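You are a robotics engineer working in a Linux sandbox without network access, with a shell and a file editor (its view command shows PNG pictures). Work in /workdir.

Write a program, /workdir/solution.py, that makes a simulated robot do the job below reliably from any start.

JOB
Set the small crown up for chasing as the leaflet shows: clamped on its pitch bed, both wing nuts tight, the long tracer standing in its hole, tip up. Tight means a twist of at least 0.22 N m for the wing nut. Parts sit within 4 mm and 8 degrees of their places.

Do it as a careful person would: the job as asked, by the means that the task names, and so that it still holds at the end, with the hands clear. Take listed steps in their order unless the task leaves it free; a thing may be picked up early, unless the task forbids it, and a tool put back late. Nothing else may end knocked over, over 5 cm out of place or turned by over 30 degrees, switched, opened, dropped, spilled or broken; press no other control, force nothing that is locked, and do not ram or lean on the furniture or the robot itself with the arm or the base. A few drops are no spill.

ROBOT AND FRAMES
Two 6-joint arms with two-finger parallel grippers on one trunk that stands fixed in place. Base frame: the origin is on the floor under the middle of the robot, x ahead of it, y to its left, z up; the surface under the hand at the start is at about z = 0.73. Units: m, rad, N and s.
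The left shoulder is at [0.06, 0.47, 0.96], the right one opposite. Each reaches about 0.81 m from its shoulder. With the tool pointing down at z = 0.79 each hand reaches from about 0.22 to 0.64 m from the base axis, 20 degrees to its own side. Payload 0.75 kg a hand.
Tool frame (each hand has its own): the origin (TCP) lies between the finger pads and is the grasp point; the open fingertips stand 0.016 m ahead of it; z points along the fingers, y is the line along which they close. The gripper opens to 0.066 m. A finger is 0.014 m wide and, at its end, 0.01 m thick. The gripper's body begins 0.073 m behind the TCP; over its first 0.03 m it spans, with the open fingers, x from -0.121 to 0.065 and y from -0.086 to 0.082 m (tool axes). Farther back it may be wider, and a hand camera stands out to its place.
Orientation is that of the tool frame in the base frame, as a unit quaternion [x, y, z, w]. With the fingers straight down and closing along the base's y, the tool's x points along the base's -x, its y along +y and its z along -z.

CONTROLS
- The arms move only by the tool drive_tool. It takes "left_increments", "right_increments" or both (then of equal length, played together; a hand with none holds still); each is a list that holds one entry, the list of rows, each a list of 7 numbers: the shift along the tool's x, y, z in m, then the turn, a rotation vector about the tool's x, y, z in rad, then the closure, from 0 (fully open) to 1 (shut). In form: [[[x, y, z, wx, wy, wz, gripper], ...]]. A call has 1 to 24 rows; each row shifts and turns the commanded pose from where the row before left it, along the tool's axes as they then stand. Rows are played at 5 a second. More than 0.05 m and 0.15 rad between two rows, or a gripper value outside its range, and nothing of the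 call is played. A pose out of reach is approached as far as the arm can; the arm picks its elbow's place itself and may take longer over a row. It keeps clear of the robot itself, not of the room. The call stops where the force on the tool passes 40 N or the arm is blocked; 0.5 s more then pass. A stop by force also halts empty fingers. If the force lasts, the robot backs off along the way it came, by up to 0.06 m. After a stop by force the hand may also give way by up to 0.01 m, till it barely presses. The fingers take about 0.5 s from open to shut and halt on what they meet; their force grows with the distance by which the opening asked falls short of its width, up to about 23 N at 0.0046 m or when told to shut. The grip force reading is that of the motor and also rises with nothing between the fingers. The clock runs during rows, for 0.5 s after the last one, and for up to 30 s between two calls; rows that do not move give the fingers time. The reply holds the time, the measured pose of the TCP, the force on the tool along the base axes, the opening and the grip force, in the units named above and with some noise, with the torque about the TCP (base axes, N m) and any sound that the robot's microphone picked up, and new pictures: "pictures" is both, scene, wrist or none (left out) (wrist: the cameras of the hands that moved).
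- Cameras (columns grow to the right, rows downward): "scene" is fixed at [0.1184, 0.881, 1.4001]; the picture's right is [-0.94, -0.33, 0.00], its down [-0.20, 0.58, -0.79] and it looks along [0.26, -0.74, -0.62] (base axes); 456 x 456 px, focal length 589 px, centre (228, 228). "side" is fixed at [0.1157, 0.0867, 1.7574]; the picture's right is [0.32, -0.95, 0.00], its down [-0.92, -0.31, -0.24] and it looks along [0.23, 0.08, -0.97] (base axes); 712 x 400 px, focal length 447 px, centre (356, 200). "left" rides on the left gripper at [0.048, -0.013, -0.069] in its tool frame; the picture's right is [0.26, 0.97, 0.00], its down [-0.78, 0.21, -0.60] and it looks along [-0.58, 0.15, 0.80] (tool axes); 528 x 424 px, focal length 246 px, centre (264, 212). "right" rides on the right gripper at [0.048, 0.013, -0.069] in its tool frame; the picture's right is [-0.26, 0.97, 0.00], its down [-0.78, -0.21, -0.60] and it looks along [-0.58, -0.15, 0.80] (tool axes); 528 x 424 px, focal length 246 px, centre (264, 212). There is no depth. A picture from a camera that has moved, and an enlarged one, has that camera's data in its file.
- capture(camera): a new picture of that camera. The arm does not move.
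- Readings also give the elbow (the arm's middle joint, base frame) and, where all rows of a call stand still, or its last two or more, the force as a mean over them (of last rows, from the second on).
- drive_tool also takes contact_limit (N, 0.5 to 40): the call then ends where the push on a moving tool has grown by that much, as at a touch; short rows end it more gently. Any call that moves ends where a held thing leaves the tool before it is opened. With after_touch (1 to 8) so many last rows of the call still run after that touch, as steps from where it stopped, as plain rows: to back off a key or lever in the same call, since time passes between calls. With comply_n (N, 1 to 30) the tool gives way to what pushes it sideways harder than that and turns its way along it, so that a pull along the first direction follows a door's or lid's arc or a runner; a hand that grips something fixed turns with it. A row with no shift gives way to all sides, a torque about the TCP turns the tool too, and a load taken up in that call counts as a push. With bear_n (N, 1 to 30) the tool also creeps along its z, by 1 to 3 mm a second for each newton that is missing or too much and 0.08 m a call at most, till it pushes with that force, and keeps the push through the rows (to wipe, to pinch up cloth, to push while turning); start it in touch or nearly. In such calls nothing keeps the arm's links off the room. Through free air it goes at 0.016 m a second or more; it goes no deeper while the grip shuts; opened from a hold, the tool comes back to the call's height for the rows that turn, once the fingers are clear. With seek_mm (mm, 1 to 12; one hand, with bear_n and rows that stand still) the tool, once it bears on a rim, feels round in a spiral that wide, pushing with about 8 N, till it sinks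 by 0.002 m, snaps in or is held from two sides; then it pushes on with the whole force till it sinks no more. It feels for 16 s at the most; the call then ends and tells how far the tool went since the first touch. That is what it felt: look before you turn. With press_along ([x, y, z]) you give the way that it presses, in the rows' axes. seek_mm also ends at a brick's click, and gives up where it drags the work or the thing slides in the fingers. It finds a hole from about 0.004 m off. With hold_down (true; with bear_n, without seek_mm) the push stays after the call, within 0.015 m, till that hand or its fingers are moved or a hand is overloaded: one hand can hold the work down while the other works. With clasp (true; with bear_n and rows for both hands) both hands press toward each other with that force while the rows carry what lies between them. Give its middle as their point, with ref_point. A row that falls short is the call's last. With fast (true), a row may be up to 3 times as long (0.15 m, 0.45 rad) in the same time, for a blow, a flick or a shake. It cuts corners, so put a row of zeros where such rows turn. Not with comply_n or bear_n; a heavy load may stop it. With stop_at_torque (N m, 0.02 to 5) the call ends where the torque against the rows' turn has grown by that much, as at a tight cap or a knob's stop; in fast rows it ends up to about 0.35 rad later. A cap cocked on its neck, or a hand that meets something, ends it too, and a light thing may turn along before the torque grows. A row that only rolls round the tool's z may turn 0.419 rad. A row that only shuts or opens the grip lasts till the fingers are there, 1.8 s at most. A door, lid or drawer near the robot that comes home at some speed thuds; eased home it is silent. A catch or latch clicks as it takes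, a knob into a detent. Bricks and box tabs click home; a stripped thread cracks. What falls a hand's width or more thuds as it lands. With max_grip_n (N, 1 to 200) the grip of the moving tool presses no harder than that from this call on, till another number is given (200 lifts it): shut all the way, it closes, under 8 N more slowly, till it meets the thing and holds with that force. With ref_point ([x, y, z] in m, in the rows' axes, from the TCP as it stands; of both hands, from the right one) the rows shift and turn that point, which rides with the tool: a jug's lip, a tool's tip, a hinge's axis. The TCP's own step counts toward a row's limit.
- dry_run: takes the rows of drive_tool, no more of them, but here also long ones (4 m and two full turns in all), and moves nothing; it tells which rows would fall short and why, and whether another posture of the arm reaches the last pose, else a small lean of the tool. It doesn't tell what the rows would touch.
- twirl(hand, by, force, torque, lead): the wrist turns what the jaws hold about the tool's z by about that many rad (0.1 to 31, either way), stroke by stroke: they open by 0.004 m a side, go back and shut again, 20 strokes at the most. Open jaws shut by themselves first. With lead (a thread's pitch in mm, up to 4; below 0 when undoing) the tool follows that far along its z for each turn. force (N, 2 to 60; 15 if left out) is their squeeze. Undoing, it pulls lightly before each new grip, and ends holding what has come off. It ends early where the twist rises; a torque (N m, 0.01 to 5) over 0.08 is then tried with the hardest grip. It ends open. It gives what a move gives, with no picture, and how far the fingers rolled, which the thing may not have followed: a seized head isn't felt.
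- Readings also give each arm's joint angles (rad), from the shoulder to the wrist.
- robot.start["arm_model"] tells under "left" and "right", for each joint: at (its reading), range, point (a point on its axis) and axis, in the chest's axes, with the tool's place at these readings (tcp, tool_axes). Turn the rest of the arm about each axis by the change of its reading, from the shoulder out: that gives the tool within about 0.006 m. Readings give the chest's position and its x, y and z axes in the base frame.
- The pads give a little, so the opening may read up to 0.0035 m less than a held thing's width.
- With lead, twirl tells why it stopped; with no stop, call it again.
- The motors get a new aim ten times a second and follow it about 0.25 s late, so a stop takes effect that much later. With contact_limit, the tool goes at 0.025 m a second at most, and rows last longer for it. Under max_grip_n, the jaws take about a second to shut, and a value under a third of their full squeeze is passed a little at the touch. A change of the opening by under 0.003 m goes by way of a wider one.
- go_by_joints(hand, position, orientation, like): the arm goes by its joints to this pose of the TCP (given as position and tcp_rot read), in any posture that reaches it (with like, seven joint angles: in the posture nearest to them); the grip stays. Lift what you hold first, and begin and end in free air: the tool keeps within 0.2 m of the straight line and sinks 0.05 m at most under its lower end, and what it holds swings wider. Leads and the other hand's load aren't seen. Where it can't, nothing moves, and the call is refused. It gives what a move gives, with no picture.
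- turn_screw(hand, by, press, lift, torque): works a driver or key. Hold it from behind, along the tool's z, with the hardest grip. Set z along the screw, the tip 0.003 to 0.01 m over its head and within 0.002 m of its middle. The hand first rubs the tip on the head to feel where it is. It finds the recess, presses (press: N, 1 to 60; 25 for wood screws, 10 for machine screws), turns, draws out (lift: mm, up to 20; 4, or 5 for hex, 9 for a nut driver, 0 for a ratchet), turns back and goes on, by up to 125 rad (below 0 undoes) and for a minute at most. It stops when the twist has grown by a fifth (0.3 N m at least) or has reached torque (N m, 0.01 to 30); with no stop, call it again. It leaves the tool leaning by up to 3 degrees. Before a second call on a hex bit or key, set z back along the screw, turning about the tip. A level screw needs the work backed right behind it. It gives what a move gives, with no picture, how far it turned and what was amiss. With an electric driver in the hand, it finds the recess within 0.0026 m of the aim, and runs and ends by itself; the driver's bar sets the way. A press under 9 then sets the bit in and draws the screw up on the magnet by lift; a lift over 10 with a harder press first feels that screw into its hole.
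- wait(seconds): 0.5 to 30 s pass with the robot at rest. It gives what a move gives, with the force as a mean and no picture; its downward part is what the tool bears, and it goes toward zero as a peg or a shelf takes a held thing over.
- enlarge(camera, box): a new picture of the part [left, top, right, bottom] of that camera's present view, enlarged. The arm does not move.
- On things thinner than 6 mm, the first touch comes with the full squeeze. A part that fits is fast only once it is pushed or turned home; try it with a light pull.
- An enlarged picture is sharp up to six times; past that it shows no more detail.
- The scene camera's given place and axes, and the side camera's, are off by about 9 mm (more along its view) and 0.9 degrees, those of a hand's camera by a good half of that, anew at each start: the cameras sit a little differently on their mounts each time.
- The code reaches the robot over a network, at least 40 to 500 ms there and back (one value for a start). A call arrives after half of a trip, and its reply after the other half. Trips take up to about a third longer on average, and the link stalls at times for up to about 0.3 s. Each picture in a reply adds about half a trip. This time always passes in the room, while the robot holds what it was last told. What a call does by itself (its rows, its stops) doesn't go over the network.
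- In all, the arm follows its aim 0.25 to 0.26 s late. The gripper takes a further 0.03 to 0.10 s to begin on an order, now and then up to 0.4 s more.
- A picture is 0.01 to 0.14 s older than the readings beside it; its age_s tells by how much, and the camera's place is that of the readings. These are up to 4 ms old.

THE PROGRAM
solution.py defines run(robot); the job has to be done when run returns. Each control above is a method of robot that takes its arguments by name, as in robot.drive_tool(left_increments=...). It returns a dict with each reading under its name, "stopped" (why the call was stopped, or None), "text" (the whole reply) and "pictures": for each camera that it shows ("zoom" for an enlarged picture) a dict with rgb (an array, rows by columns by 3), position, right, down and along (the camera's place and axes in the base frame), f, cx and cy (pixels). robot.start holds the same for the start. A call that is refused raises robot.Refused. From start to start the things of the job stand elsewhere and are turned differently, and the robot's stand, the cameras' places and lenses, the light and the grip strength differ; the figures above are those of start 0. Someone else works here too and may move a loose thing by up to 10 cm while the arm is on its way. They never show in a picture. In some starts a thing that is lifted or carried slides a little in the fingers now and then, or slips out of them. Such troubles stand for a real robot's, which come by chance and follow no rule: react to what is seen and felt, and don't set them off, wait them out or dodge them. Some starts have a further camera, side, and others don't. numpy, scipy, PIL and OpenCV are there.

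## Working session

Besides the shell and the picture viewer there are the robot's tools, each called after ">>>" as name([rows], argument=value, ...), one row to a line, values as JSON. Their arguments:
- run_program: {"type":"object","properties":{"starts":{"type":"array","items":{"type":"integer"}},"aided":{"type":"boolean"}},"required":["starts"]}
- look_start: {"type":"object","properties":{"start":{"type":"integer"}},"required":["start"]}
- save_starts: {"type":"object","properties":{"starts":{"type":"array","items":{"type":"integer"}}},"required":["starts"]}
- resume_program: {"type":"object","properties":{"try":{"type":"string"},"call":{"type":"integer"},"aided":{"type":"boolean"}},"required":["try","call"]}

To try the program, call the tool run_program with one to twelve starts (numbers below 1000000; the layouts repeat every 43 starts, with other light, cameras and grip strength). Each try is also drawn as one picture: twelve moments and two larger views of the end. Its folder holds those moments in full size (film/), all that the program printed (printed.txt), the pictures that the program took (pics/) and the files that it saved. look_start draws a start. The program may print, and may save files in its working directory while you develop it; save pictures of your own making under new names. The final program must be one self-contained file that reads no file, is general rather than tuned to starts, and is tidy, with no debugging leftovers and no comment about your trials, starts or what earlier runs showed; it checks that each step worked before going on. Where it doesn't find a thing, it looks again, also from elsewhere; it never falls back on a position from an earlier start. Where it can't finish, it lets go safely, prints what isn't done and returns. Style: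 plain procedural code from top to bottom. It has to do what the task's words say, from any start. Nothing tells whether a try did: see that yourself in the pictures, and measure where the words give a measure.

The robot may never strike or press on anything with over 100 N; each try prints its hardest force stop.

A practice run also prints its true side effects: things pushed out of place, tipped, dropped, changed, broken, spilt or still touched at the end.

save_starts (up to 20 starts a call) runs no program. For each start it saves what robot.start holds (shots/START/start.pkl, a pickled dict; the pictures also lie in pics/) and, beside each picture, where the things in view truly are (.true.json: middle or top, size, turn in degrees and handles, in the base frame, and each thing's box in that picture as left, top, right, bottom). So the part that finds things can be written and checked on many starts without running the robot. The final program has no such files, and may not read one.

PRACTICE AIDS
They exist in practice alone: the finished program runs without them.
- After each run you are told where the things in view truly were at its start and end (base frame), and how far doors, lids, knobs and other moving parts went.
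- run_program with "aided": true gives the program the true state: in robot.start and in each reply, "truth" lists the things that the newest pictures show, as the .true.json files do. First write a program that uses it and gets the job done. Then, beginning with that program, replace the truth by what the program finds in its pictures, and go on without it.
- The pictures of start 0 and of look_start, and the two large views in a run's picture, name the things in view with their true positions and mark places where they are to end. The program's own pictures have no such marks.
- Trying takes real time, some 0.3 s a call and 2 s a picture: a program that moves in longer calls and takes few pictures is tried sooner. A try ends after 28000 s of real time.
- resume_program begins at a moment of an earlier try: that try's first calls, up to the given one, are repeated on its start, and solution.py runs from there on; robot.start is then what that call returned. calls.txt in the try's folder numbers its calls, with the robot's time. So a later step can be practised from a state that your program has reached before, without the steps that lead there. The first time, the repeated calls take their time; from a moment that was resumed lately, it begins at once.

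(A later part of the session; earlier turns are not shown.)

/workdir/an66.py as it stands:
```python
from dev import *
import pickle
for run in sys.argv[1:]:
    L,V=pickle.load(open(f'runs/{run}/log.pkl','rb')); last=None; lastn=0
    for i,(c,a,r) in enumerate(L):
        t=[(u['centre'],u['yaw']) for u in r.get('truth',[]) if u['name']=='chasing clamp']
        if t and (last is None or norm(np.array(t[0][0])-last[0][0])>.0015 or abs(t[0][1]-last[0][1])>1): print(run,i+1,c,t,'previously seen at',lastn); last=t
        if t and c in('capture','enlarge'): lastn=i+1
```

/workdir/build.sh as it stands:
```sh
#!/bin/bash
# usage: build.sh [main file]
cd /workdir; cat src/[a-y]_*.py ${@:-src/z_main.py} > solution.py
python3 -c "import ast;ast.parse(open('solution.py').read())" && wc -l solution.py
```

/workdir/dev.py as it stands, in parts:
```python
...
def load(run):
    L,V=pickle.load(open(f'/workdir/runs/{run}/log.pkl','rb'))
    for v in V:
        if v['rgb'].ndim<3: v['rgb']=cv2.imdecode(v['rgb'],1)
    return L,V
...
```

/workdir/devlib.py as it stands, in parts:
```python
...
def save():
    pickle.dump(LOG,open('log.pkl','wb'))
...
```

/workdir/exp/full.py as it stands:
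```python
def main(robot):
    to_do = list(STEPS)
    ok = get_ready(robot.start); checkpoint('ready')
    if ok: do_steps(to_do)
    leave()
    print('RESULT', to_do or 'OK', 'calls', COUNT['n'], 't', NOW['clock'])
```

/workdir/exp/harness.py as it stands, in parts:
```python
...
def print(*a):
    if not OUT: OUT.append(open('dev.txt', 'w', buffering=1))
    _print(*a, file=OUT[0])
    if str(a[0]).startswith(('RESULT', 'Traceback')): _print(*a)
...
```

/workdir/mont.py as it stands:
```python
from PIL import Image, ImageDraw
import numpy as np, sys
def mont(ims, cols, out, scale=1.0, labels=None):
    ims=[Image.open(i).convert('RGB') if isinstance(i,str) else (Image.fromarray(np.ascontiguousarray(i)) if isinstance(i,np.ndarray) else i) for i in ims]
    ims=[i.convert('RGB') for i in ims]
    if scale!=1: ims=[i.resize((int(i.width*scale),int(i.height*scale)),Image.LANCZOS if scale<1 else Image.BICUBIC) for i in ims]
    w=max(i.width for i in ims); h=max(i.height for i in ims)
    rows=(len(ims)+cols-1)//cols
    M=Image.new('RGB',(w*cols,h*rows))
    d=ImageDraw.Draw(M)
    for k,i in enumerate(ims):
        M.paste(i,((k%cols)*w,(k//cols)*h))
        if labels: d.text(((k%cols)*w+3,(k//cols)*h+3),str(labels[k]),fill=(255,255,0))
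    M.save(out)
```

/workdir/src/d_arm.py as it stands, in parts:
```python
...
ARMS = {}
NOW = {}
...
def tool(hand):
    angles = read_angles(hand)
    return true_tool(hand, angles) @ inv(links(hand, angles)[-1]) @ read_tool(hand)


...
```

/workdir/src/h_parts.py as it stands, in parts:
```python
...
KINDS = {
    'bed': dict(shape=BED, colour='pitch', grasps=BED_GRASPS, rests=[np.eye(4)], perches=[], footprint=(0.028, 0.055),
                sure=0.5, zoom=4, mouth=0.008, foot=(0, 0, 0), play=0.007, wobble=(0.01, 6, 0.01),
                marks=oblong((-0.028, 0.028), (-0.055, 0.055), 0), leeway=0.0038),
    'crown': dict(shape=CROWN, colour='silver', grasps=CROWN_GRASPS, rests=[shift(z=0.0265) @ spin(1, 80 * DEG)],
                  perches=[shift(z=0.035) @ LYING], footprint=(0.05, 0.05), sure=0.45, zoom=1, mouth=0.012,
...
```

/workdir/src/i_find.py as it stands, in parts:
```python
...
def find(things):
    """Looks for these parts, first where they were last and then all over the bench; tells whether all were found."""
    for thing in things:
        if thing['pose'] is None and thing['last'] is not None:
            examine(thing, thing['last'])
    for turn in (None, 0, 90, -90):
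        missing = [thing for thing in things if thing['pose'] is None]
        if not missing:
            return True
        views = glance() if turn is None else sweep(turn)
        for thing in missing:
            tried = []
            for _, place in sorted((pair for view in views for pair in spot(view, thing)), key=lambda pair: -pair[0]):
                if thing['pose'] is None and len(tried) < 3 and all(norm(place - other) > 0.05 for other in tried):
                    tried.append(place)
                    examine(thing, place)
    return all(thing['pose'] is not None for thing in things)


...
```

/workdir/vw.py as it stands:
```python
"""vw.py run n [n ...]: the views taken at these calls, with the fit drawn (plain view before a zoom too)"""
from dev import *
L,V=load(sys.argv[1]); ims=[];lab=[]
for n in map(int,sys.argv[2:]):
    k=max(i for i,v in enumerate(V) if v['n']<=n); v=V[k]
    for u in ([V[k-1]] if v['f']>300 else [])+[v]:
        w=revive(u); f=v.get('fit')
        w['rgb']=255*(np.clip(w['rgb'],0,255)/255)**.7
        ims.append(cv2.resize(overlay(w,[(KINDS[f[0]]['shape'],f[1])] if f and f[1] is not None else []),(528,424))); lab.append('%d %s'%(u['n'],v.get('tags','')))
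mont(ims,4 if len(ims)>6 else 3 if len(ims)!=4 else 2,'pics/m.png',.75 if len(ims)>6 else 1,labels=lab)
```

View /workdir/pics/m.png

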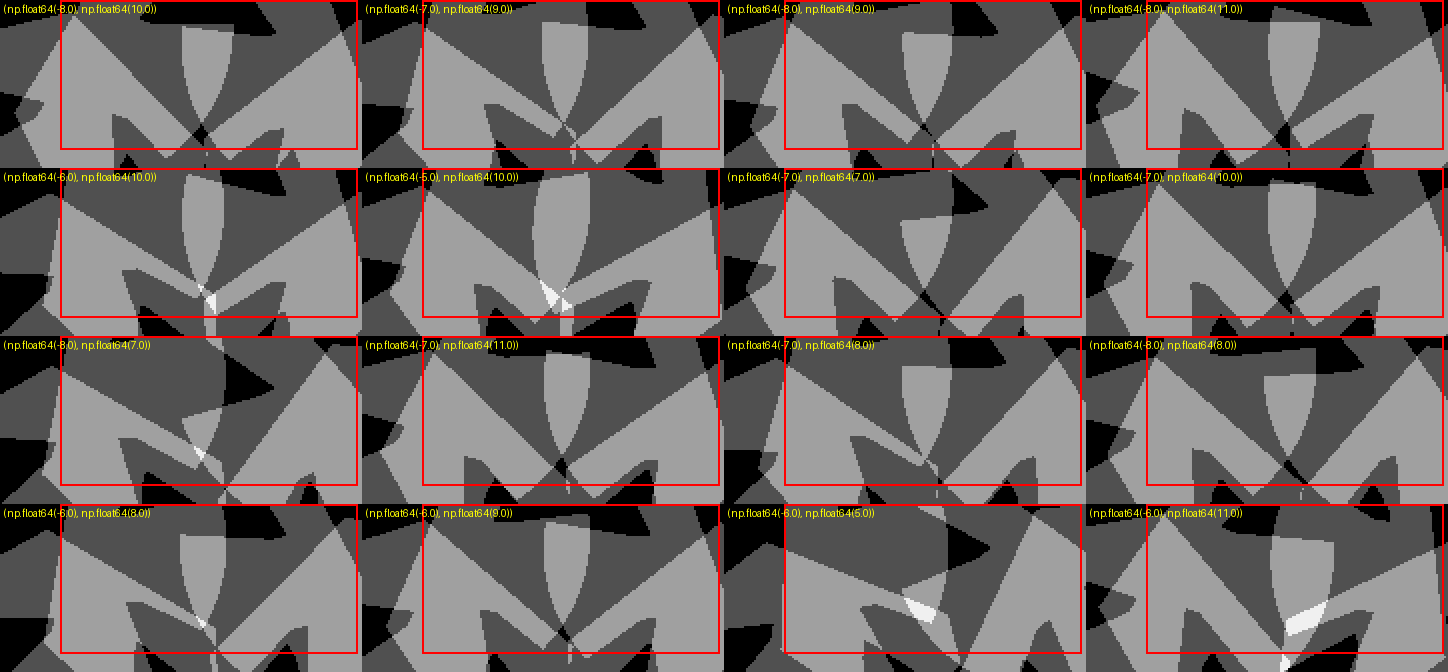

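```bash
cd /workdir; sed -i 's/for turn in (None, 0, 90, -90):/for turn in (None, 90, 0, -90):/' src/i_find.py; ./build.sh exp/harness.py exp/aid.py exp/full.py; cat > rep.sh <<'E'
#!/bin/bash
# rep.sh NNN: unusual lines of each try of this run
cd /workdir; for r in runs/$1_*; do echo == $r $(tail -1 $r/dev.txt | cut -c1-100); grep -E "FAIL|LOST|BACK|MOVED|DRAG|None|NONE|force|blocked|Error" $r/dev.txt | cut -c1-${3:-170} | head -${2:-10}; done; python3 an66.py $(cd runs; ls $1_*/log.pkl | xargs -n1 dirname) | grep -v " 1 go_by"
E
chmod +x rep.sh
```

```text
2116 solution.py
```

>>> run_program(starts=[170,165,129,130,131,132,134,135,136,137,138,139], aided=true)

```text
start 170: the program ran to its end; ended at 977 s after 682 calls; force stops 0; side effects: none; picture: runs/051_start170/film.png
truly, at the start (base frame, m): pitch bed middle [0.414, 0.308, 0.76], turned -107.0 degrees; small pitch-filled crown middle [0.327, 0.247, 0.78], turned 0.0 degrees; clamp bar middle [0.522, -0.177, 0.752], turned 170.0 degrees; long tracer middle [0.5, -0.283, 0.764], turned -90.0 degrees; wing nut middle [0.266, -0.339, 0.756], turned 95.0 degrees; wing nut middle [0.404, -0.316, 0.756], turned 6.0 degrees; chasing clamp middle [0.367, 0.002, 0.807], turned -90.0 degrees; grey work board middle [0.402, 0.002, 0.747], turned -90.0 degrees; leaflet middle [0.715, 0.005, 0.863], turned -90.0 degrees
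truly, at the end (base frame, m): pitch bed middle [0.368, 0.027, 0.784], turned -90.0 degrees; small pitch-filled crown middle [0.367, 0.021, 0.815], turned -1.0 degrees; clamp bar middle [0.367, 0.049, 0.852], turned 90.0 degrees; long tracer middle [0.367, -0.083, 0.803], turned -90.0 degrees; wing nut middle [0.299, 0.048, 0.871], turned -80.0 degrees; wing nut middle [0.435, 0.048, 0.871], turned -82.0 degrees; blue name plate middle [0.367, 0.505, 0.766], turned -90.0 degrees; red name plate middle [0.415, 0.505, 0.766], turned -90.0 degrees; yellow name plate middle [0.463, 0.505, 0.766], turned -90.0 degrees; plate block middle [0.415, 0.505, 0.74], turned -90.0 degrees; divider middle [0.615, 0.478, 0.768], turned -90.0 degrees; blue checked cloth middle [0.453, 0.681, 0.747]; divider middle [0.615, 0.522, 0.768], turned -90.0 degrees; slotted block middle [0.615, 0.5, 0.74], turned -90.0 degrees
RESULT OK calls 682 t 977.1

start 165: the program ran to its end; ended at 908 s after 371 calls; force stops 2, the hardest at 40 N; side effects: none; picture: runs/051_start165/film.png
truly, at the start (base frame, m): pitch bed middle [0.453, 0.276, 0.76], turned 61.0 degrees; small pitch-filled crown middle [0.327, 0.247, 0.78], turned 0.0 degrees; clamp bar middle [0.469, -0.178, 0.758], turned 79.0 degrees; long tracer middle [0.5, -0.283, 0.764], turned -90.0 degrees; wing nut middle [0.493, -0.367, 0.756], turned -112.0 degrees; wing nut middle [0.502, 0.019, 0.756], turned 156.0 degrees; chasing clamp middle [0.367, 0.002, 0.807], turned -90.0 degrees; grey work board middle [0.402, 0.002, 0.747], turned -90.0 degrees; leaflet middle [0.724, 0.003, 0.863], turned -89.0 degrees
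truly, at the end (base frame, m): pitch bed middle [0.367, 0.027, 0.784], turned -90.0 degrees; small pitch-filled crown middle [0.366, 0.021, 0.815], turned -1.0 degrees; clamp bar middle [0.368, 0.035, 0.851], turned 101.0 degrees; long tracer middle [0.499, -0.283, 0.764], turned -90.0 degrees; wing nut middle [0.493, -0.367, 0.756], turned -112.0 degrees; wing nut middle [0.502, 0.019, 0.756], turned 156.0 degrees; blue name plate middle [0.367, 0.505, 0.766], turned -90.0 degrees; red name plate middle [0.415, 0.505, 0.766], turned -90.0 degrees; yellow name plate middle [0.463, 0.505, 0.766], turned -90.0 degrees; plate block middle [0.415, 0.505, 0.74], turned -90.0 degrees; divider middle [0.615, 0.478, 0.768], turned -90.0 degrees; blue checked cloth middle [0.454, 0.681, 0.747]; divider middle [0.615, 0.522, 0.768], turned -90.0 degrees; slotted block middle [0.615, 0.5, 0.74], turned -90.0 degrees
RESULT ['bar over the studs', 'first wing nut tight', 'second wing nut tight', 'both wing nuts tried again', 'tracer in its hole'] calls 371 t 908.3

start 129: the program ran to its end; ended at 978 s after 705 calls; force stops 0; side effects: none; picture: runs/051_start129/film.png
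truly, at the start (base frame, m): pitch bed middle [0.523, 0.241, 0.76], turned -58.0 degrees; small pitch-filled crown middle [0.327, 0.447, 0.78], turned 0.0 degrees; clamp bar middle [0.496, 0.005, 0.756], turned -126.0 degrees; long tracer middle [0.5, -0.083, 0.764], turned -90.0 degrees; wing nut middle [0.328, -0.031, 0.756], turned -20.0 degrees; wing nut middle [0.585, -0.097, 0.756], turned 4.0 degrees; chasing clamp middle [0.367, 0.202, 0.807], turned -90.0 degrees; grey work board middle [0.402, 0.202, 0.747], turned -90.0 degrees; leaflet middle [0.728, 0.111, 0.863], turned -89.0 degrees
truly, at the end (base frame, m): pitch bed middle [0.368, 0.227, 0.784], turned -90.0 degrees; small pitch-filled crown middle [0.368, 0.222, 0.815], turned 0.0 degrees; clamp bar middle [0.367, 0.248, 0.852], turned -90.0 degrees; long tracer middle [0.368, 0.117, 0.803], turned 90.0 degrees; wing nut middle [0.435, 0.248, 0.871], turned -26.0 degrees; wing nut middle [0.299, 0.248, 0.871], turned 159.0 degrees; chasing clamp middle [0.367, 0.202, 0.807], turned -90.0 degrees; grey work board middle [0.402, 0.202, 0.747], turned -90.0 degrees; blue name plate middle [0.367, 0.705, 0.766], turned -90.0 degrees; red name plate middle [0.415, 0.705, 0.766], turned -90.0 degrees; yellow name plate middle [0.463, 0.705, 0.766], turned -90.0 degrees; plate block middle [0.415, 0.705, 0.74], turned -90.0 degrees
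RESULT OK calls 705 t 977.7

start 130: the program ran to its end; ended at 1084 s after 774 calls; force stops 0; side effects: none; picture: runs/051_start130/film.png
truly, at the start (base frame, m): pitch bed middle [0.55, 0.204, 0.76], turned 110.0 degrees; small pitch-filled crown middle [0.327, 0.347, 0.78], turned 0.0 degrees; clamp bar middle [0.345, -0.14, 0.752], turned 46.0 degrees; long tracer middle [0.5, -0.183, 0.764], turned -90.0 degrees; wing nut middle [0.312, -0.05, 0.756], turned -2.0 degrees; wing nut middle [0.557, -0.022, 0.756], turned -36.0 degrees; chasing clamp middle [0.367, 0.102, 0.807], turned -90.0 degrees; grey work board middle [0.402, 0.102, 0.747], turned -90.0 degrees; leaflet middle [0.726, 0.084, 0.863], turned -90.0 degrees
truly, at the end (base frame, m): pitch bed middle [0.368, 0.127, 0.784], turned -90.0 degrees; small pitch-filled crown middle [0.368, 0.121, 0.815], turned -1.0 degrees; clamp bar middle [0.368, 0.148, 0.852], turned 90.0 degrees; long tracer middle [0.368, 0.017, 0.803], turned -90.0 degrees; wing nut middle [0.299, 0.148, 0.871], turned 162.0 degrees; wing nut middle [0.435, 0.148, 0.871], turned 157.0 degrees; blue name plate middle [0.367, 0.605, 0.766], turned -90.0 degrees; red name plate middle [0.415, 0.605, 0.766], turned -90.0 degrees; yellow name plate middle [0.463, 0.605, 0.766], turned -90.0 degrees; plate block middle [0.415, 0.605, 0.74], turned -90.0 degrees; divider middle [0.615, 0.578, 0.768], turned -90.0 degrees; chasing clamp middle [0.367, 0.102, 0.807], turned -90.0 degrees
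RESULT OK calls 774 t 1083.5

start 131: the program ran to its end; ended at 1087 s after 677 calls; force stops 0; side effects: none; picture: runs/051_start131/film.png
truly, at the start (base frame, m): pitch bed middle [0.465, 0.329, 0.76], turned 17.0 degrees; small pitch-filled crown middle [0.327, 0.247, 0.78], turned 0.0 degrees; clamp bar middle [0.526, -0.065, 0.752], turned -16.0 degrees; long tracer middle [0.5, -0.283, 0.764], turned -90.0 degrees; wing nut middle [0.323, -0.293, 0.756], turned 126.0 degrees; wing nut middle [0.41, -0.28, 0.756], turned 30.0 degrees; chasing clamp middle [0.367, 0.002, 0.807], turned -90.0 degrees; grey work board middle [0.402, 0.002, 0.747], turned -90.0 degrees
truly, at the end (base frame, m): pitch bed middle [0.367, 0.027, 0.784], turned -90.0 degrees; small pitch-filled crown middle [0.366, 0.022, 0.815], turned 0.0 degrees; clamp bar middle [0.367, 0.049, 0.852], turned -90.0 degrees; long tracer middle [0.366, -0.083, 0.803], turned 90.0 degrees; wing nut middle [0.299, 0.048, 0.871], turned -14.0 degrees; wing nut middle [0.435, 0.048, 0.871], turned 94.0 degrees; blue name plate middle [0.367, 0.505, 0.766], turned -90.0 degrees; red name plate middle [0.415, 0.505, 0.766], turned -90.0 degrees; yellow name plate middle [0.463, 0.505, 0.766], turned -90.0 degrees; plate block middle [0.415, 0.505, 0.74], turned -90.0 degrees; divider middle [0.615, 0.478, 0.768], turned -90.0 degrees; blue checked cloth middle [0.454, 0.681, 0.747]; divider middle [0.615, 0.522, 0.768], turned -90.0 degrees; slotted block middle [0.615, 0.5, 0.74], turned -90.0 degrees
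RESULT OK calls 677 t 1086.6

start 132: the program ran to its end; ended at 1105 s after 758 calls; force stops 0; side effects: none; picture: runs/051_start132/film.png
truly, at the start (base frame, m): pitch bed middle [0.498, 0.236, 0.76], turned 175.0 degrees; small pitch-filled crown middle [0.377, 0.297, 0.78], turned 0.0 degrees; clamp bar middle [0.437, -0.138, 0.761], turned -90.0 degrees; long tracer middle [0.55, -0.233, 0.764], turned -90.0 degrees; wing nut middle [0.356, -0.27, 0.756], turned 34.0 degrees; wing nut middle [0.621, -0.103, 0.756], turned -128.0 degrees; chasing clamp middle [0.417, 0.052, 0.807], turned -90.0 degrees; grey work board middle [0.452, 0.052, 0.747], turned -90.0 degrees
truly, at the end (base frame, m): pitch bed middle [0.417, 0.077, 0.784], turned -90.0 degrees; small pitch-filled crown middle [0.418, 0.071, 0.815], turned -180.0 degrees; clamp bar middle [0.417, 0.098, 0.852], turned -90.0 degrees; long tracer middle [0.417, -0.034, 0.803], turned -91.0 degrees; wing nut middle [0.349, 0.098, 0.871], turned -61.0 degrees; wing nut middle [0.485, 0.098, 0.871], turned 171.0 degrees; blue name plate middle [0.417, 0.555, 0.766], turned -90.0 degrees; red name plate middle [0.465, 0.555, 0.766], turned -90.0 degrees; yellow name plate middle [0.513, 0.555, 0.766], turned -90.0 degrees; plate block middle [0.465, 0.555, 0.74], turned -90.0 degrees
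RESULT OK calls 758 t 1105.1

start 134: the program ran to its end; ended at 1226 s after 723 calls; force stops 0; side effects: none; picture: runs/051_start134/film.png
truly, at the start (base frame, m): pitch bed middle [0.551, 0.228, 0.76], turned -116.0 degrees; small pitch-filled crown middle [0.377, 0.247, 0.78], turned 0.0 degrees; clamp bar middle [0.437, -0.188, 0.761], turned -90.0 degrees; long tracer middle [0.55, -0.283, 0.764], turned -90.0 degrees; wing nut middle [0.472, -0.24, 0.756], turned -99.0 degrees; wing nut middle [0.563, -0.067, 0.756], turned 132.0 degrees; chasing clamp middle [0.417, 0.002, 0.807], turned -90.0 degrees; grey work board middle [0.452, 0.002, 0.747], turned -90.0 degrees
truly, at the end (base frame, m): pitch bed middle [0.417, 0.027, 0.784], turned -90.0 degrees; small pitch-filled crown middle [0.417, 0.022, 0.815], turned 0.0 degrees; clamp bar middle [0.417, 0.049, 0.852], turned -90.0 degrees; long tracer middle [0.417, -0.083, 0.803], turned -89.0 degrees; wing nut middle [0.349, 0.048, 0.871], turned 38.0 degrees; wing nut middle [0.485, 0.048, 0.871], turned 21.0 degrees; blue name plate middle [0.417, 0.505, 0.766], turned -90.0 degrees; red name plate middle [0.465, 0.505, 0.766], turned -90.0 degrees; plate block middle [0.465, 0.505, 0.74], turned -90.0 degrees; yellow name plate middle [0.513, 0.505, 0.766], turned -90.0 degrees; blue checked cloth middle [0.504, 0.681, 0.747]
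RESULT OK calls 723 t 1225.5

start 135: the program ran to its end; ended at 1150 s after 803 calls; force stops 0; side effects: none; picture: runs/051_start135/film.png
truly, at the start (base frame, m): pitch bed middle [0.5, 0.349, 0.76], turned -144.0 degrees; small pitch-filled crown middle [0.377, 0.297, 0.78], turned 0.0 degrees; clamp bar middle [0.474, -0.274, 0.752], turned -83.0 degrees; long tracer middle [0.55, -0.233, 0.764], turned -90.0 degrees; wing nut middle [0.472, -0.188, 0.756], turned -97.0 degrees; wing nut middle [0.598, 0.005, 0.756], turned -14.0 degrees; chasing clamp middle [0.417, 0.052, 0.807], turned -90.0 degrees; grey work board middle [0.452, 0.052, 0.747], turned -90.0 degrees
truly, at the end (base frame, m): pitch bed middle [0.417, 0.077, 0.784], turned -90.0 degrees; small pitch-filled crown middle [0.417, 0.071, 0.815], turned -1.0 degrees; clamp bar middle [0.417, 0.099, 0.852], turned -90.0 degrees; long tracer middle [0.418, -0.032, 0.803], turned -89.0 degrees; wing nut middle [0.349, 0.098, 0.871], turned 43.0 degrees; wing nut middle [0.485, 0.098, 0.871], turned -22.0 degrees; blue name plate middle [0.417, 0.555, 0.766], turned -90.0 degrees; red name plate middle [0.465, 0.555, 0.766], turned -90.0 degrees; yellow name plate middle [0.513, 0.555, 0.766], turned -90.0 degrees; plate block middle [0.465, 0.555, 0.74], turned -90.0 degrees
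RESULT OK calls 803 t 1150.4

start 136: the program ran to its end; ended at 1372 s after 863 calls; force stops 0; side effects: none; picture: runs/051_start136/film.png
truly, at the start (base frame, m): pitch bed middle [0.535, 0.314, 0.76], turned -34.0 degrees; small pitch-filled crown middle [0.327, 0.247, 0.78], turned 0.0 degrees; clamp bar middle [0.553, -0.07, 0.752], turned 172.0 degrees; long tracer middle [0.5, -0.283, 0.764], turned -90.0 degrees; wing nut middle [0.369, -0.279, 0.756], turned 92.0 degrees; wing nut middle [0.493, -0.236, 0.756], turned 145.0 degrees; chasing clamp middle [0.367, 0.002, 0.807], turned -90.0 degrees; grey work board middle [0.402, 0.002, 0.747], turned -90.0 degrees
truly, at the end (base frame, m): pitch bed middle [0.366, 0.026, 0.784], turned -90.0 degrees; small pitch-filled crown middle [0.366, 0.02, 0.815], turned 0.0 degrees; clamp bar middle [0.366, 0.048, 0.852], turned 90.0 degrees; long tracer middle [0.367, -0.083, 0.803], turned -90.0 degrees; wing nut middle [0.299, 0.048, 0.871], turned -88.0 degrees; wing nut middle [0.435, 0.048, 0.871], turned -27.0 degrees; blue name plate middle [0.367, 0.505, 0.766], turned -90.0 degrees; red name plate middle [0.415, 0.505, 0.766], turned -90.0 degrees; yellow name plate middle [0.463, 0.505, 0.766], turned -90.0 degrees; plate block middle [0.415, 0.505, 0.74], turned -90.0 degrees; divider middle [0.615, 0.478, 0.768], turned -90.0 degrees; blue checked cloth middle [0.453, 0.681, 0.747]; divider middle [0.615, 0.522, 0.768], turned -90.0 degrees; slotted block middle [0.615, 0.5, 0.74], turned -90.0 degrees
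RESULT OK calls 863 t 1371.8

start 137: the program ran to its end; ended at 1128 s after 774 calls; force stops 0; side effects: none; picture: runs/051_start137/film.png
truly, at the start (base frame, m): pitch bed middle [0.542, 0.267, 0.76], turned 137.0 degrees; small pitch-filled crown middle [0.377, 0.247, 0.78], turned 0.0 degrees; clamp bar middle [0.437, -0.188, 0.761], turned -90.0 degrees; long tracer middle [0.55, -0.283, 0.764], turned -90.0 degrees; wing nut middle [0.542, -0.339, 0.756], turned 46.0 degrees; wing nut middle [0.489, -0.234, 0.756], turned -144.0 degrees; chasing clamp middle [0.417, 0.002, 0.807], turned -90.0 degrees; grey work board middle [0.452, 0.002, 0.747], turned -90.0 degrees
truly, at the end (base frame, m): pitch bed middle [0.417, 0.027, 0.784], turned -90.0 degrees; small pitch-filled crown middle [0.417, 0.022, 0.815], turned -1.0 degrees; clamp bar middle [0.417, 0.049, 0.852], turned 90.0 degrees; long tracer middle [0.417, -0.083, 0.803], turned -89.0 degrees; wing nut middle [0.349, 0.048, 0.871], turned -56.0 degrees; wing nut middle [0.485, 0.048, 0.871], turned -41.0 degrees; blue name plate middle [0.417, 0.505, 0.766], turned -90.0 degrees; red name plate middle [0.465, 0.505, 0.766], turned -90.0 degrees; yellow name plate middle [0.513, 0.505, 0.766], turned -90.0 degrees; plate block middle [0.465, 0.505, 0.74], turned -90.0 degrees; blue checked cloth middle [0.504, 0.681, 0.747]; divider middle [0.665, 0.478, 0.768], turned -90.0 degrees
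RESULT OK calls 774 t 1127.5

start 138: the program ran to its end; ended at 1252 s after 743 calls; force stops 0; side effects: none; picture: runs/051_start138/film.png
truly, at the start (base frame, m): pitch bed middle [0.526, 0.148, 0.76], turned 165.0 degrees; small pitch-filled crown middle [0.377, 0.197, 0.78], turned 0.0 degrees; clamp bar middle [0.572, -0.18, 0.752], turned 153.0 degrees; long tracer middle [0.55, -0.333, 0.764], turned -90.0 degrees; wing nut middle [0.32, -0.254, 0.756], turned -23.0 degrees; wing nut middle [0.301, -0.364, 0.756], turned 7.0 degrees; chasing clamp middle [0.417, -0.048, 0.807], turned -90.0 degrees; grey work board middle [0.452, -0.048, 0.747], turned -90.0 degrees; blue name plate middle [0.417, 0.455, 0.766], turned -90.0 degrees; red name plate middle [0.465, 0.455, 0.766], turned -90.0 degrees; plate block middle [0.465, 0.455, 0.74], turned -90.0 degrees; yellow name plate middle [0.513, 0.455, 0.766], turned -90.0 degrees
truly, at the end (base frame, m): pitch bed middle [0.416, -0.023, 0.784], turned -90.0 degrees; small pitch-filled crown middle [0.417, -0.028, 0.815], turned 0.0 degrees; clamp bar middle [0.416, -0.002, 0.852], turned 90.0 degrees; long tracer middle [0.417, -0.132, 0.803], turned -90.0 degrees; wing nut middle [0.485, -0.002, 0.871], turned 69.0 degrees; wing nut middle [0.349, -0.002, 0.871], turned 154.0 degrees; blue name plate middle [0.417, 0.455, 0.766], turned -90.0 degrees; red name plate middle [0.465, 0.455, 0.766], turned -90.0 degrees; yellow name plate middle [0.513, 0.455, 0.766], turned -90.0 degrees; plate block middle [0.465, 0.455, 0.74], turned -90.0 degrees; blue checked cloth middle [0.504, 0.631, 0.747]; divider middle [0.665, 0.428, 0.768], turned -90.0 degrees; divider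 middle [0.665, 0.472, 0.768], turned -90.0 degrees
RESULT OK calls 743 t 1251.9

start 139: the program ran to its end; ended at 1030 s after 686 calls; force stops 0; side effects: none; picture: runs/051_start139/film.png
truly, at the start (base frame, m): pitch bed middle [0.544, 0.281, 0.76], turned -80.0 degrees; small pitch-filled crown middle [0.327, 0.247, 0.78], turned 0.0 degrees; clamp bar middle [0.512, -0.208, 0.752], turned -56.0 degrees; long tracer middle [0.5, -0.283, 0.764], turned -90.0 degrees; wing nut middle [0.479, -0.359, 0.756], turned -7.0 degrees; wing nut middle [0.518, -0.057, 0.756], turned 171.0 degrees; chasing clamp middle [0.367, 0.002, 0.807], turned -90.0 degrees; grey work board middle [0.402, 0.002, 0.747], turned -90.0 degrees; leaflet middle [0.702, -0.029, 0.863], turned -91.0 degrees
truly, at the end (base frame, m): pitch bed middle [0.367, 0.026, 0.784], turned -90.0 degrees; small pitch-filled crown middle [0.368, 0.02, 0.815], turned -180.0 degrees; clamp bar middle [0.368, 0.048, 0.852], turned -90.0 degrees; long tracer middle [0.367, -0.084, 0.803], turned -91.0 degrees; wing nut middle [0.299, 0.048, 0.871], turned 101.0 degrees; wing nut middle [0.435, 0.048, 0.871], turned 123.0 degrees; blue name plate middle [0.367, 0.505, 0.766], turned -90.0 degrees; red name plate middle [0.415, 0.505, 0.766], turned -90.0 degrees; yellow name plate middle [0.463, 0.505, 0.766], turned -90.0 degrees; plate block middle [0.415, 0.505, 0.74], turned -90.0 degrees; divider middle [0.615, 0.478, 0.768], turned -90.0 degrees; blue checked cloth middle [0.453, 0.681, 0.747]; divider middle [0.615, 0.522, 0.768], turned -90.0 degrees; slotted block middle [0.615, 0.5, 0.74], turned -90.0 degrees
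RESULT OK calls 686 t 1030.0
```

```bash
cd /workdir; ./rep.sh 051
```

```text
== runs/051_start129 RESULT OK calls 705 t 977.7
== runs/051_start130 RESULT OK calls 774 t 1083.5
== runs/051_start131 RESULT OK calls 677 t 1086.6
== runs/051_start132 RESULT OK calls 758 t 1105.1
#47  study bed s0.80 NONE [ 92. 182.  15.] T[ 81 184  15] y175.0 t0
#50  study bed s0.52 NONE [ 95. 188.  15.] T[ 81 184  15] y175.0 t0
#53  study bed s0.45 NONE [ 95. 182.  15.] T[ 81 184  15] y175.0 t0
#214  confirm nut FAIL s0.02 moved [8.2 0.1 0.6] [ 0.3 -0.2 -2.6] T[ 138 -145   11] y-110.0 t0
#214  TAKE FAILED nut 0.0339
== runs/051_start134 RESULT OK calls 723 t 1225.5
#48  study crown s0.33 NONE [254.  38.  26.] T[-40 245  35] y0.0 t90
#99 plan crown None 0.8s
#101  study crown s0.35 NONE [254. 119.  26.] T[-41 245  35] y0.0 t90
#103  study crown s0.40 NONE [266. 116.  26.] T[-41 245  35] y0.0 t90
#105  study crown s0.41 NONE [266.  -1.  26.] T[-41 245  35] y0.0 t90
#117  study crown s0.36 NONE [257.  38.  26.] T[-41 245  35] y0.0 t90
#119  study crown s0.35 NONE [260.   8.  26.] T[-41 245  35] y0.0 t90
#121  study crown s0.35 NONE [266.  14.  26.] T[-41 245  35] y0.0 t90
#247   LOST nut [-119.  -56.   15.]
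#247  TAKE FAILED nut 0.0
== runs/051_start135 RESULT OK calls 803 t 1150.4
#80  TRAVEL FAILED left [ 1.3 14.  99.2] [  0.    9.4 -90. ] [ 0.89  0.91  0.86 -0.13  1.52 -0.63] 
#80   LOST bed [109. 277.  15.]
#173  TRAVEL FAILED right [-64.  -69.4  93.3] [-0.6  0.   0.5] [ 1.    0.78  1.11 -0.01  1.25  1.02] 
#173   LOST bar [  55. -208.   15.]
#173   held FAIL s0.71 moved [0. 0. 0.] [0. 0. 0.] gap 0.0 at [  55.  -208.1   77.9] [  -0.9    1.4 -177. ] T[ 1.9 64.9 66.3] y-75.0 t8
== runs/051_start136 RESULT OK calls 863 t 1371.8
#75   LOST bed [166. 312.  15.]
#75  TAKE FAILED bed 0.0004
#238  TRAVEL FAILED left [ 68.6  46.8 194.8] [  -0.1   -9.8 -105.2] [ 0.76  0.72  0.87  0.23  1.45 -1.09] 
#238   LOST nut [30. -7. 15.]
#733  put_down BACK
#767  put_down BACK
== runs/051_start137 RESULT OK calls 774 t 1127.5
#78  TRAVEL FAILED left [-1.2 15.7 98.1] [ -0.   -2.1 -90. ] [ 0.88  0.9   0.85  0.07  1.36 -0.73] 
#78   LOST bed [140. 248.  15.]
#231   LOST nut [-61. -51.  15.]
#231  TAKE FAILED nut 0.0
== runs/051_start138 RESULT OK calls 743 t 1251.9
#242  put_down BACK
#243  TRAVEL FAILED right [ -95.3 -203.    73.5] [ 0.1 14.5 67.6] [ 0.75  0.37  1.95 -0.09  1.04 -0.37] 
#243   LOST nut [ -94. -200.   15.]
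#243   held FAIL s0.71 moved [0. 0. 0.] [0. 0. 0.] gap 0.0 at [ -93.8 -199.7   47.9] [  0.4   0.3 -23.8] T[-3.8 -2.8 47.8] y-10.0 t0
== runs/051_start139 RESULT OK calls 686 t 1030.0
#49  study crown s0.35 NONE [242. -61.  26.] T[-40 245  35] y0.0 t90
#51  study crown s0.44 NONE [269.  38.  26.] T[-40 245  35] y0.0 t90
#53  study crown s0.42 NONE [245. -34.  26.] T[-40 245  35] y0.0 t90
#115   LOST crown [-40. 245.  15.]
#115  TAKE FAILED crown 0.0001
#133  TRAVEL FAILED left [ -0.6  34.9 124.2] [ 0.2  1.  89.8] [ 1.    0.74  1.1  -0.12  1.32  2.5 ] 
#133   LOST crown [ 15. 116.  15.]
== runs/051_start165 RESULT ['bar over the studs', 'first wing nut tight', 'second wing nut tight', 'both wing nuts tried
  [168 drive_tool] STOP stopped in row 3 (right hand): the force on the tool passed its limit at 40 N (the readings are from after the stop); the commanded pose is now th
#168  TRAVEL FAILED right [-44.3  -6.4 291.9] [ 1.  -1.7 26.3] [ 1.07  0.72  0.54 -0.03  1.85  0.59] 
#168  put_down BACK
  [170 drive_tool] STOP stopped in row 4 (right hand): the force on the tool passed its limit at 40 N (the readings are from after the stop); the commanded pose is now th
#170  TRAVEL FAILED right [ 102.6 -180.2   66.4] [ -6.9 -15.1  -8.8] [ 0.74  0.66  1.46 -0.36  0.98  1.08] 
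#174   LOST bar [ 33. -97.  15.]
#174   held FAIL s0.66 moved [0. 0. 0.] [0. 0. 0.] gap 0.0002 at [ 32.6 -96.8  91.2] [ -1.3   1.1 179.9] T[  31.5 -129.9  -10.4] y101.0 t1
#188  study bar s0.26 NONE [  65. -253.    7.] T[  1  33 106] y101.0 t1
#190  study bar s0.26 NONE [ 107. -346.    7.] T[  1  33 106] y101.0 t1
#193  study bar s0.20 NONE [  32. -364.    7.] T[  1  33 106] y101.0 t1
== runs/051_start170 RESULT OK calls 682 t 977.1
```

```bash
cd /workdir; sed -n '/plan bar/,$p' runs/051_start165/dev.txt | cut -c1-220 | head -28; echo; head -32 runs/051_start134/dev.txt | grep -n "crown" | cut -c1-200; echo; grep "crown" runs/051_start132/dev.txt | cut -c1-200
```

```text
#127 plan bar ('right', 'g35 w24 l17>20', '[  0.  46. 103.] [  0.   0. 180.]', True, 6.5) 7.8s
#130  confirm bar True s0.78 moved [ 1.9 -2.  -0.5] [-1.1  0.7  0.8] T[ 2.7 -2.1 -3.8] y79.0 t6
#139   lower 8 [ 0.8 -0.1  0.2] [-0.1  0.1  0. ] F [-1.8, -1.0, 3.3]
#142   held True s0.81 moved [-1.5  0.3 -3.1] [-2.   1.2  1.2] gap 0.0231 at [ 104.1 -182.5   50.1] [  4.7  -6.2 168.3] T[ 2.6 -0.2 -1.5] y79.0 t8
#144   sight right True [0.2 0.1 0.1 0.2 0.  0.2]
#144   held True s0.75 moved [-0.5  1.2 -1.5] [-0.3  1.4  0.9] gap 0.0231 at [ -0.6  47.6 150. ] [ -0.6  -1.2 179.1] T[3.5 0.6 1.4] y90.0 t1
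#156    wiggle sank 2.1 [-2.3, -4.9, -0.4]
#163    wiggle sank 3.6 [8.2, 7.8, 2.7]
#165   lower 20 [ 2.7 -4.3 14.5] [0.8 1.8 0.7] F [3.5, -6.7, -1.7]
#166   held True s0.40 moved [-1.9  1.1 -0.9] [ 1.1 10.5 -0.2] gap 0.0234 at [  4.1  43.  118. ] [  0.6 -12.3 180. ] T[5.1 3.  2.3] y94.0 t8
  [168 drive_tool] STOP stopped in row 3 (right hand): the force on the tool passed its limit at 40 N (the readings are from after the stop); the commanded pose is now the measured one
#168  TRAVEL FAILED right [-44.3  -6.4 291.9] [ 1.  -1.7 26.3] [ 1.07  0.72  0.54 -0.03  1.85  0.59] 
#168  check_clamp False [([0.367, 0.002, 0.807], -90.0)]
#168  put_down BACK
  [170 drive_tool] STOP stopped in row 4 (right hand): the force on the tool passed its limit at 40 N (the readings are from after the stop); the commanded pose is now the measured one
#170  TRAVEL FAILED right [ 102.6 -180.2   66.4] [ -6.9 -15.1  -8.8] [ 0.74  0.66  1.46 -0.36  0.98  1.08] 
#171   held True s0.66 moved [3.2 1.9 1.3] [-0.1  0.7 -1.4] gap 0.0231 at [ -4.1  43.8 131.4] [   2.1  -15.1 -177.8] T[-3.9  4.   7.6] y95.0 t12
  [173 go_by_joints] STOP stopped (right hand): the held thing left the tool; the commanded pose is now the measured one
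#174   LOST bar [ 33. -97.  15.]
#174   held FAIL s0.66 moved [0. 0. 0.] [0. 0. 0.] gap 0.0002 at [ 32.6 -96.8  91.2] [ -1.3   1.1 179.9] T[  31.5 -129.9  -10.4] y101.0 t1
#188  study bar s0.26 NONE [  65. -253.    7.] T[  1  33 106] y101.0 t1
#190  study bar s0.26 NONE [ 107. -346.    7.] T[  1  33 106] y101.0 t1
#193  study bar s0.20 NONE [  32. -364.    7.] T[  1  33 106] y101.0 t1
#198  study bar s0.56 [119.7 376.1   8.7] [87.   3.8 -0.1] T[118.7 338.7 -97. ] y101.0 t1
#198 plan bar None 2.2s
#200  study bar s0.28 NONE [125. 362.   7.] T[  1  33 106] y101.0 t1
#202  study bar s0.26 NONE [ 26. 365.   7.] T[  1  33 106] y101.0 t1
#206  study bar s0.36 NONE [122. 365.   7.] T[  1  33 106] y101.0 t1

2:#48  study crown s0.33 NONE [254.  38.  26.] T[-40 245  35] y0.0 t90
3:#50  study crown s0.48 [277.7 125.6  11.9] [  0.1  80.  -77.1] T[ 317.7 -119.4  -23.1] y0.0 t90
20:#99 plan crown None 0.8s
21:#101  study crown s0.35 NONE [254. 119.  26.] T[-41 245  35] y0.0 t90
22:#103  study crown s0.40 NONE [266. 116.  26.] T[-41 245  35] y0.0 t90
23:#105  study crown s0.41 NONE [266.  -1.  26.] T[-41 245  35] y0.0 t90
24:#117  study crown s0.36 NONE [257.  38.  26.] T[-41 245  35] y0.0 t90
25:#119  study crown s0.35 NONE [260.   8.  26.] T[-41 245  35] y0.0 t90
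26:#121  study crown s0.35 NONE [266.  14.  26.] T[-41 245  35] y0.0 t90
27:#123  study crown s0.72 [-40.9 246.1  34.3] [ 3.8 89.6 94. ] T[ 0.1  1.1 -0.7] y0.0 t90
28:#123 plan crown ('left', 'g9 w57 l0>0', '[ 0.  19.8 70.2] [-90.  90.   0.]', True, 3.9) 0.1s
29:#123 plan crown ('left', 'g9 w57 l0>0', '[ 0.  19.8 70.2] [-90.  90.   0.]', True, 3.9) 0.0s
30:#125  confirm crown True s0.72 moved [ 0.  -0.7  0.9] [-0.1 -0.2  0.4] T[0.2 0.4 0.2] y0.0 t90

#58  study crown s0.66 [-39.8 245.2  35.3] [-80.   85.4  10. ] T[0.2 0.2 0.3] y0.0 t90
#108 plan crown ('left', 'g6 w57 l12>10', '[ 0.  19.8 70.2] [-90.  90.   0.]', True, 3.9) 0.1s
#111  confirm crown True s0.57 moved [-0.8  1.1 -0.4] [-0.3 -0.1  0.4] T[ 0.3  1.2 -0.1] y0.0 t90
#141  confirm crown True s0.56 moved [ 0.3 -0.9  0.2] [-0.5  0.3 -0.6] T[ 0.3  0.9 -0.6] y-112.0 t89
#141 SEAT crown left t 257.7
CK crown call 141
```

```bash
cd /workdir; python3 - <<'E'
from PIL import Image
import glob
ims=[Image.open(sorted(glob.glob(f'runs/051_start{s}/film/*.png'))[-1]).convert('RGB') for s in (132,139,131,165)]
print([i.size for i in ims]); w,h=ims[0].size
m=Image.new('RGB',(w*2,h*2))
for k,i in enumerate(ims): m.paste(i,(k%2*w,k//2*h))
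m.thumbnail((1300,1300)); m.save('pics/m.png')
E
```

```text
[(640, 400), (640, 400), (640, 400), (640, 400)]
```

View /workdir/pics/m.png

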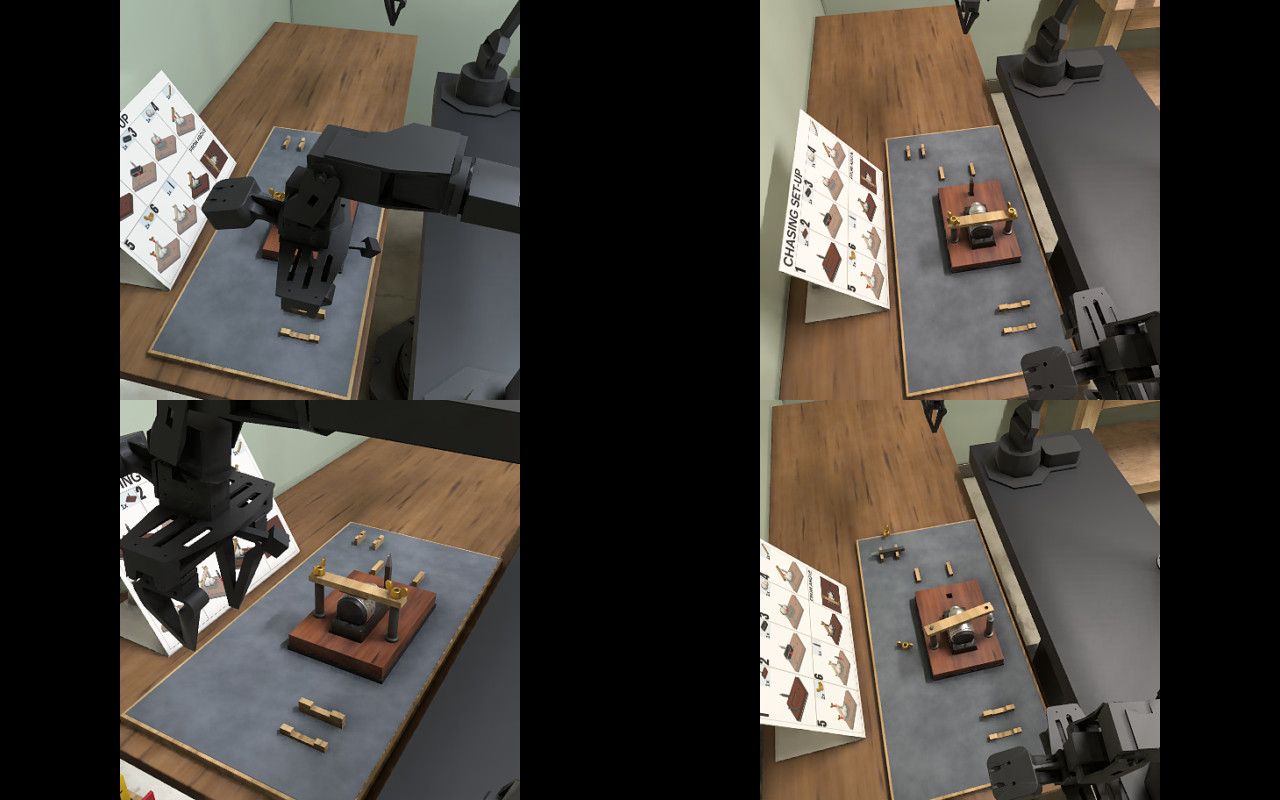

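```bash
cd /workdir; python3 vw.py 051_start165 130 142 144 166 171; python3 - <<'E'
from dev import *
L,V=load('051_start165')
a,t,n,_,_=pickle.load(open('runs/051_start165/ck_crown.pkl','rb')); ARMS.update(a); NOW.update(n)
v=[v for v in V if v['n']==144][-1]; ARMS['right']['errors']=v['errors']; ih=[v for v in V if v['n']==166][0]['held'][1]
for i in range(143,174):
    c,a,r=L[i]
    if 'clock' in r:
        NOW.update(r); p=tool('right')@ih
        print(i+1,c,len(a.get('right_increments',[[]])[0]),(p[:3,3]*1e3).round(1),r['right_force'],r['right_torque'],r['right_finger_gap'])
print(KINDS['bar']['grasps'][35]['tool'])
E
grep -A8 "plan bar" runs/050_start165/dev.txt | cut -c1-200
```

```text
145 drive_tool 3 [  1.3  44.6 137.1] [8.0, 18.2, -0.9] [-0.09, 0.14, 0.03] 0.0231
146 drive_tool 1 [  1.1  45.4 137. ] [7.0, 12.7, -0.2] [-0.07, -0.04, -0.09] 0.0231
147 drive_tool 1 [ -0.5  46.3 134.5] [5.4, 15.6, -1.2] [-0.12, -0.01, -0.07] 0.0231
148 drive_tool 1 [ -0.7  46.4 132. ] [6.9, 14.3, -0.2] [-0.13, 0.0, 0.02] 0.0231
149 drive_tool 1 [ -1.   46.3 129.2] [6.0, 15.8, -0.7] [-0.13, 0.02, 0.03] 0.0231
150 drive_tool 1 [ -1.   46.1 126.8] [7.9, 16.4, 1.2] [-0.09, 0.26, 0.09] 0.0231
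151 drive_tool 1 [ -0.6  46.5 125.6] [5.9, 13.2, 1.4] [-0.13, 0.23, 0.07] 0.0229
152 drive_tool 1 [ -0.   46.6 125.2] [4.3, 11.8, 2.5] [-0.11, 0.26, 0.09] 0.0229
153 drive_tool 1 [  0.   46.6 125.2] [1.5, 4.0, 1.6] [-0.05, 0.19, 0.0] 0.0229
154 drive_tool 1 [  0.1  46.8 125. ] [3.1, 8.6, 4.1] [-0.02, 0.21, -0.16] 0.0229
155 drive_tool 1 [  0.3  47.2 124.9] [3.1, 8.9, 6.1] [-0.04, 0.29, -0.12] 0.0229
156 drive_tool 11 [  2.6  46.2 122.8] [-2.3, -4.9, -0.4] [0.19, 0.13, -0.12] 0.0231
157 drive_tool 1 [  2.8  46.5 120.8] [7.7, 14.3, 3.0] [-0.05, 0.11, -0.22] 0.0231
158 drive_tool 1 [  2.8  46.5 120.2] [7.5, 13.3, 3.3] [-0.02, 0.09, -0.35] 0.0231
159 drive_tool 1 [  2.7  46.3 120.3] [2.1, -2.0, 2.6] [0.16, -0.08, -0.12] 0.0231
160 drive_tool 1 [  2.5  45.8 120.3] [1.0, -6.3, 0.9] [0.29, -0.26, -0.01] 0.0231
161 drive_tool 1 [  2.5  45.6 120. ] [3.1, -0.1, 4.3] [0.0, -0.19, -0.15] 0.0231
162 drive_tool 1 [  3.   45.7 119.3] [8.7, 13.5, 9.2] [-0.06, -0.22, -0.3] 0.0231
163 drive_tool 11 [  2.9  45.2 115.7] [8.2, 7.8, 2.7] [0.29, 0.1, 0.05] 0.0231
164 drive_tool 1 [  2.9  45.  115.8] [6.7, 6.6, 5.2] [0.25, 0.16, 0.11] 0.0231
165 drive_tool 1 [  2.6  41.8 116.3] [3.5, -6.7, -1.7] [0.39, -0.14, 0.45] 0.0234
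167 drive_tool 6 [ -1.3  39.  132.9] [4.3, -1.9, -15.8] [0.45, -0.17, 0.42] 0.0244
168 drive_tool 8 [ -2.3  39.2 131.8] [-3.9, -11.0, -5.7] [0.07, 0.1, 0.33] 0.0239
169 go_by_joints 0 [ -2.7  39.7 131.6] [-3.0, -9.4, -5.7] [0.37, -0.13, 0.28] 0.0235
170 drive_tool 18 [ -2.9  40.8 132. ] [-4.8, -12.5, -5.0] [0.32, -0.07, 0.2] 0.0231
172 drive_tool 4 [ -4.4  37.5 151.7] [1.6, 4.5, -6.4] [0.11, -0.06, 0.03] 0.013
173 go_by_joints 0 [ -3.4  38.8 168.6] [-5.0, -10.4, -2.4] [0.06, 0.02, -0.01] 0.0002
174 drive_tool 14 [ 33.4 -99.7  92. ] [3.6, 8.1, -3.2] [-0.11, 0.04, -0.06] 0.0002
[[ 0.94   0.    -0.342  0.003]
 [ 0.    -1.     0.     0.   ]
 [-0.342 -0.    -0.94   0.016]
 [ 0.     0.     0.     1.   ]]
#126 plan bar ('right', 'g26 w24 l16>20', '[  0.  46. 103.] [0. 0. 0.]', True, 6.3) 0.1s
#129  confirm bar True s0.81 moved [ 0.1 -0.5  0.5] [-0.1  0.1  0.7] T[ 0.6 -0.6 -2.4] y79.0 t6
#139   lower 9 [1.1 1.1 0.1] [-0.1  0.3 -0.2] F [0.6, 1.9, 3.6]
#142   held True s0.73 moved [-1.9  0.4 -1.3] [-3.3  1.1  1.4] gap 0.023 at [ 102.3 -181.4   49.4] [ -2.2   6.2 -11.7] T[ 1.8 -0.4 -1.3] y79.0 t7
#144   sight right True [ 0.2  0.   0.1  0.5 -0.1  0.3]
#144   held True s0.73 moved [ 0.7  1.1 -1.9] [0.7 1.  0.3] gap 0.023 at [ -2.8  47.2 148.8] [-0.5  1.2 -0.6] T[1.3 1.3 2.2] y90.0 t1
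#166   lower 21 [0.9 1.2 2.8] [ 1.3 -0.8  0.3] F [0.0, 1.2, 7.2]
#167   held True s0.80 moved [ 0.  -1.1  1.6] [ 1.3  1.  -0.8] gap 0.0229 at [  1.5  46.1 103.3] [-0.2  0.2  0.5] T[ 1.5  0.1 -0.3] y90.0 t1
#170  confirm bar True s0.74 moved [ 0.4 -0.4 -0.4] [   0.3   -0.6 -179.4] T[ 0.4 -0.4  0. ] y90.0 t0
```

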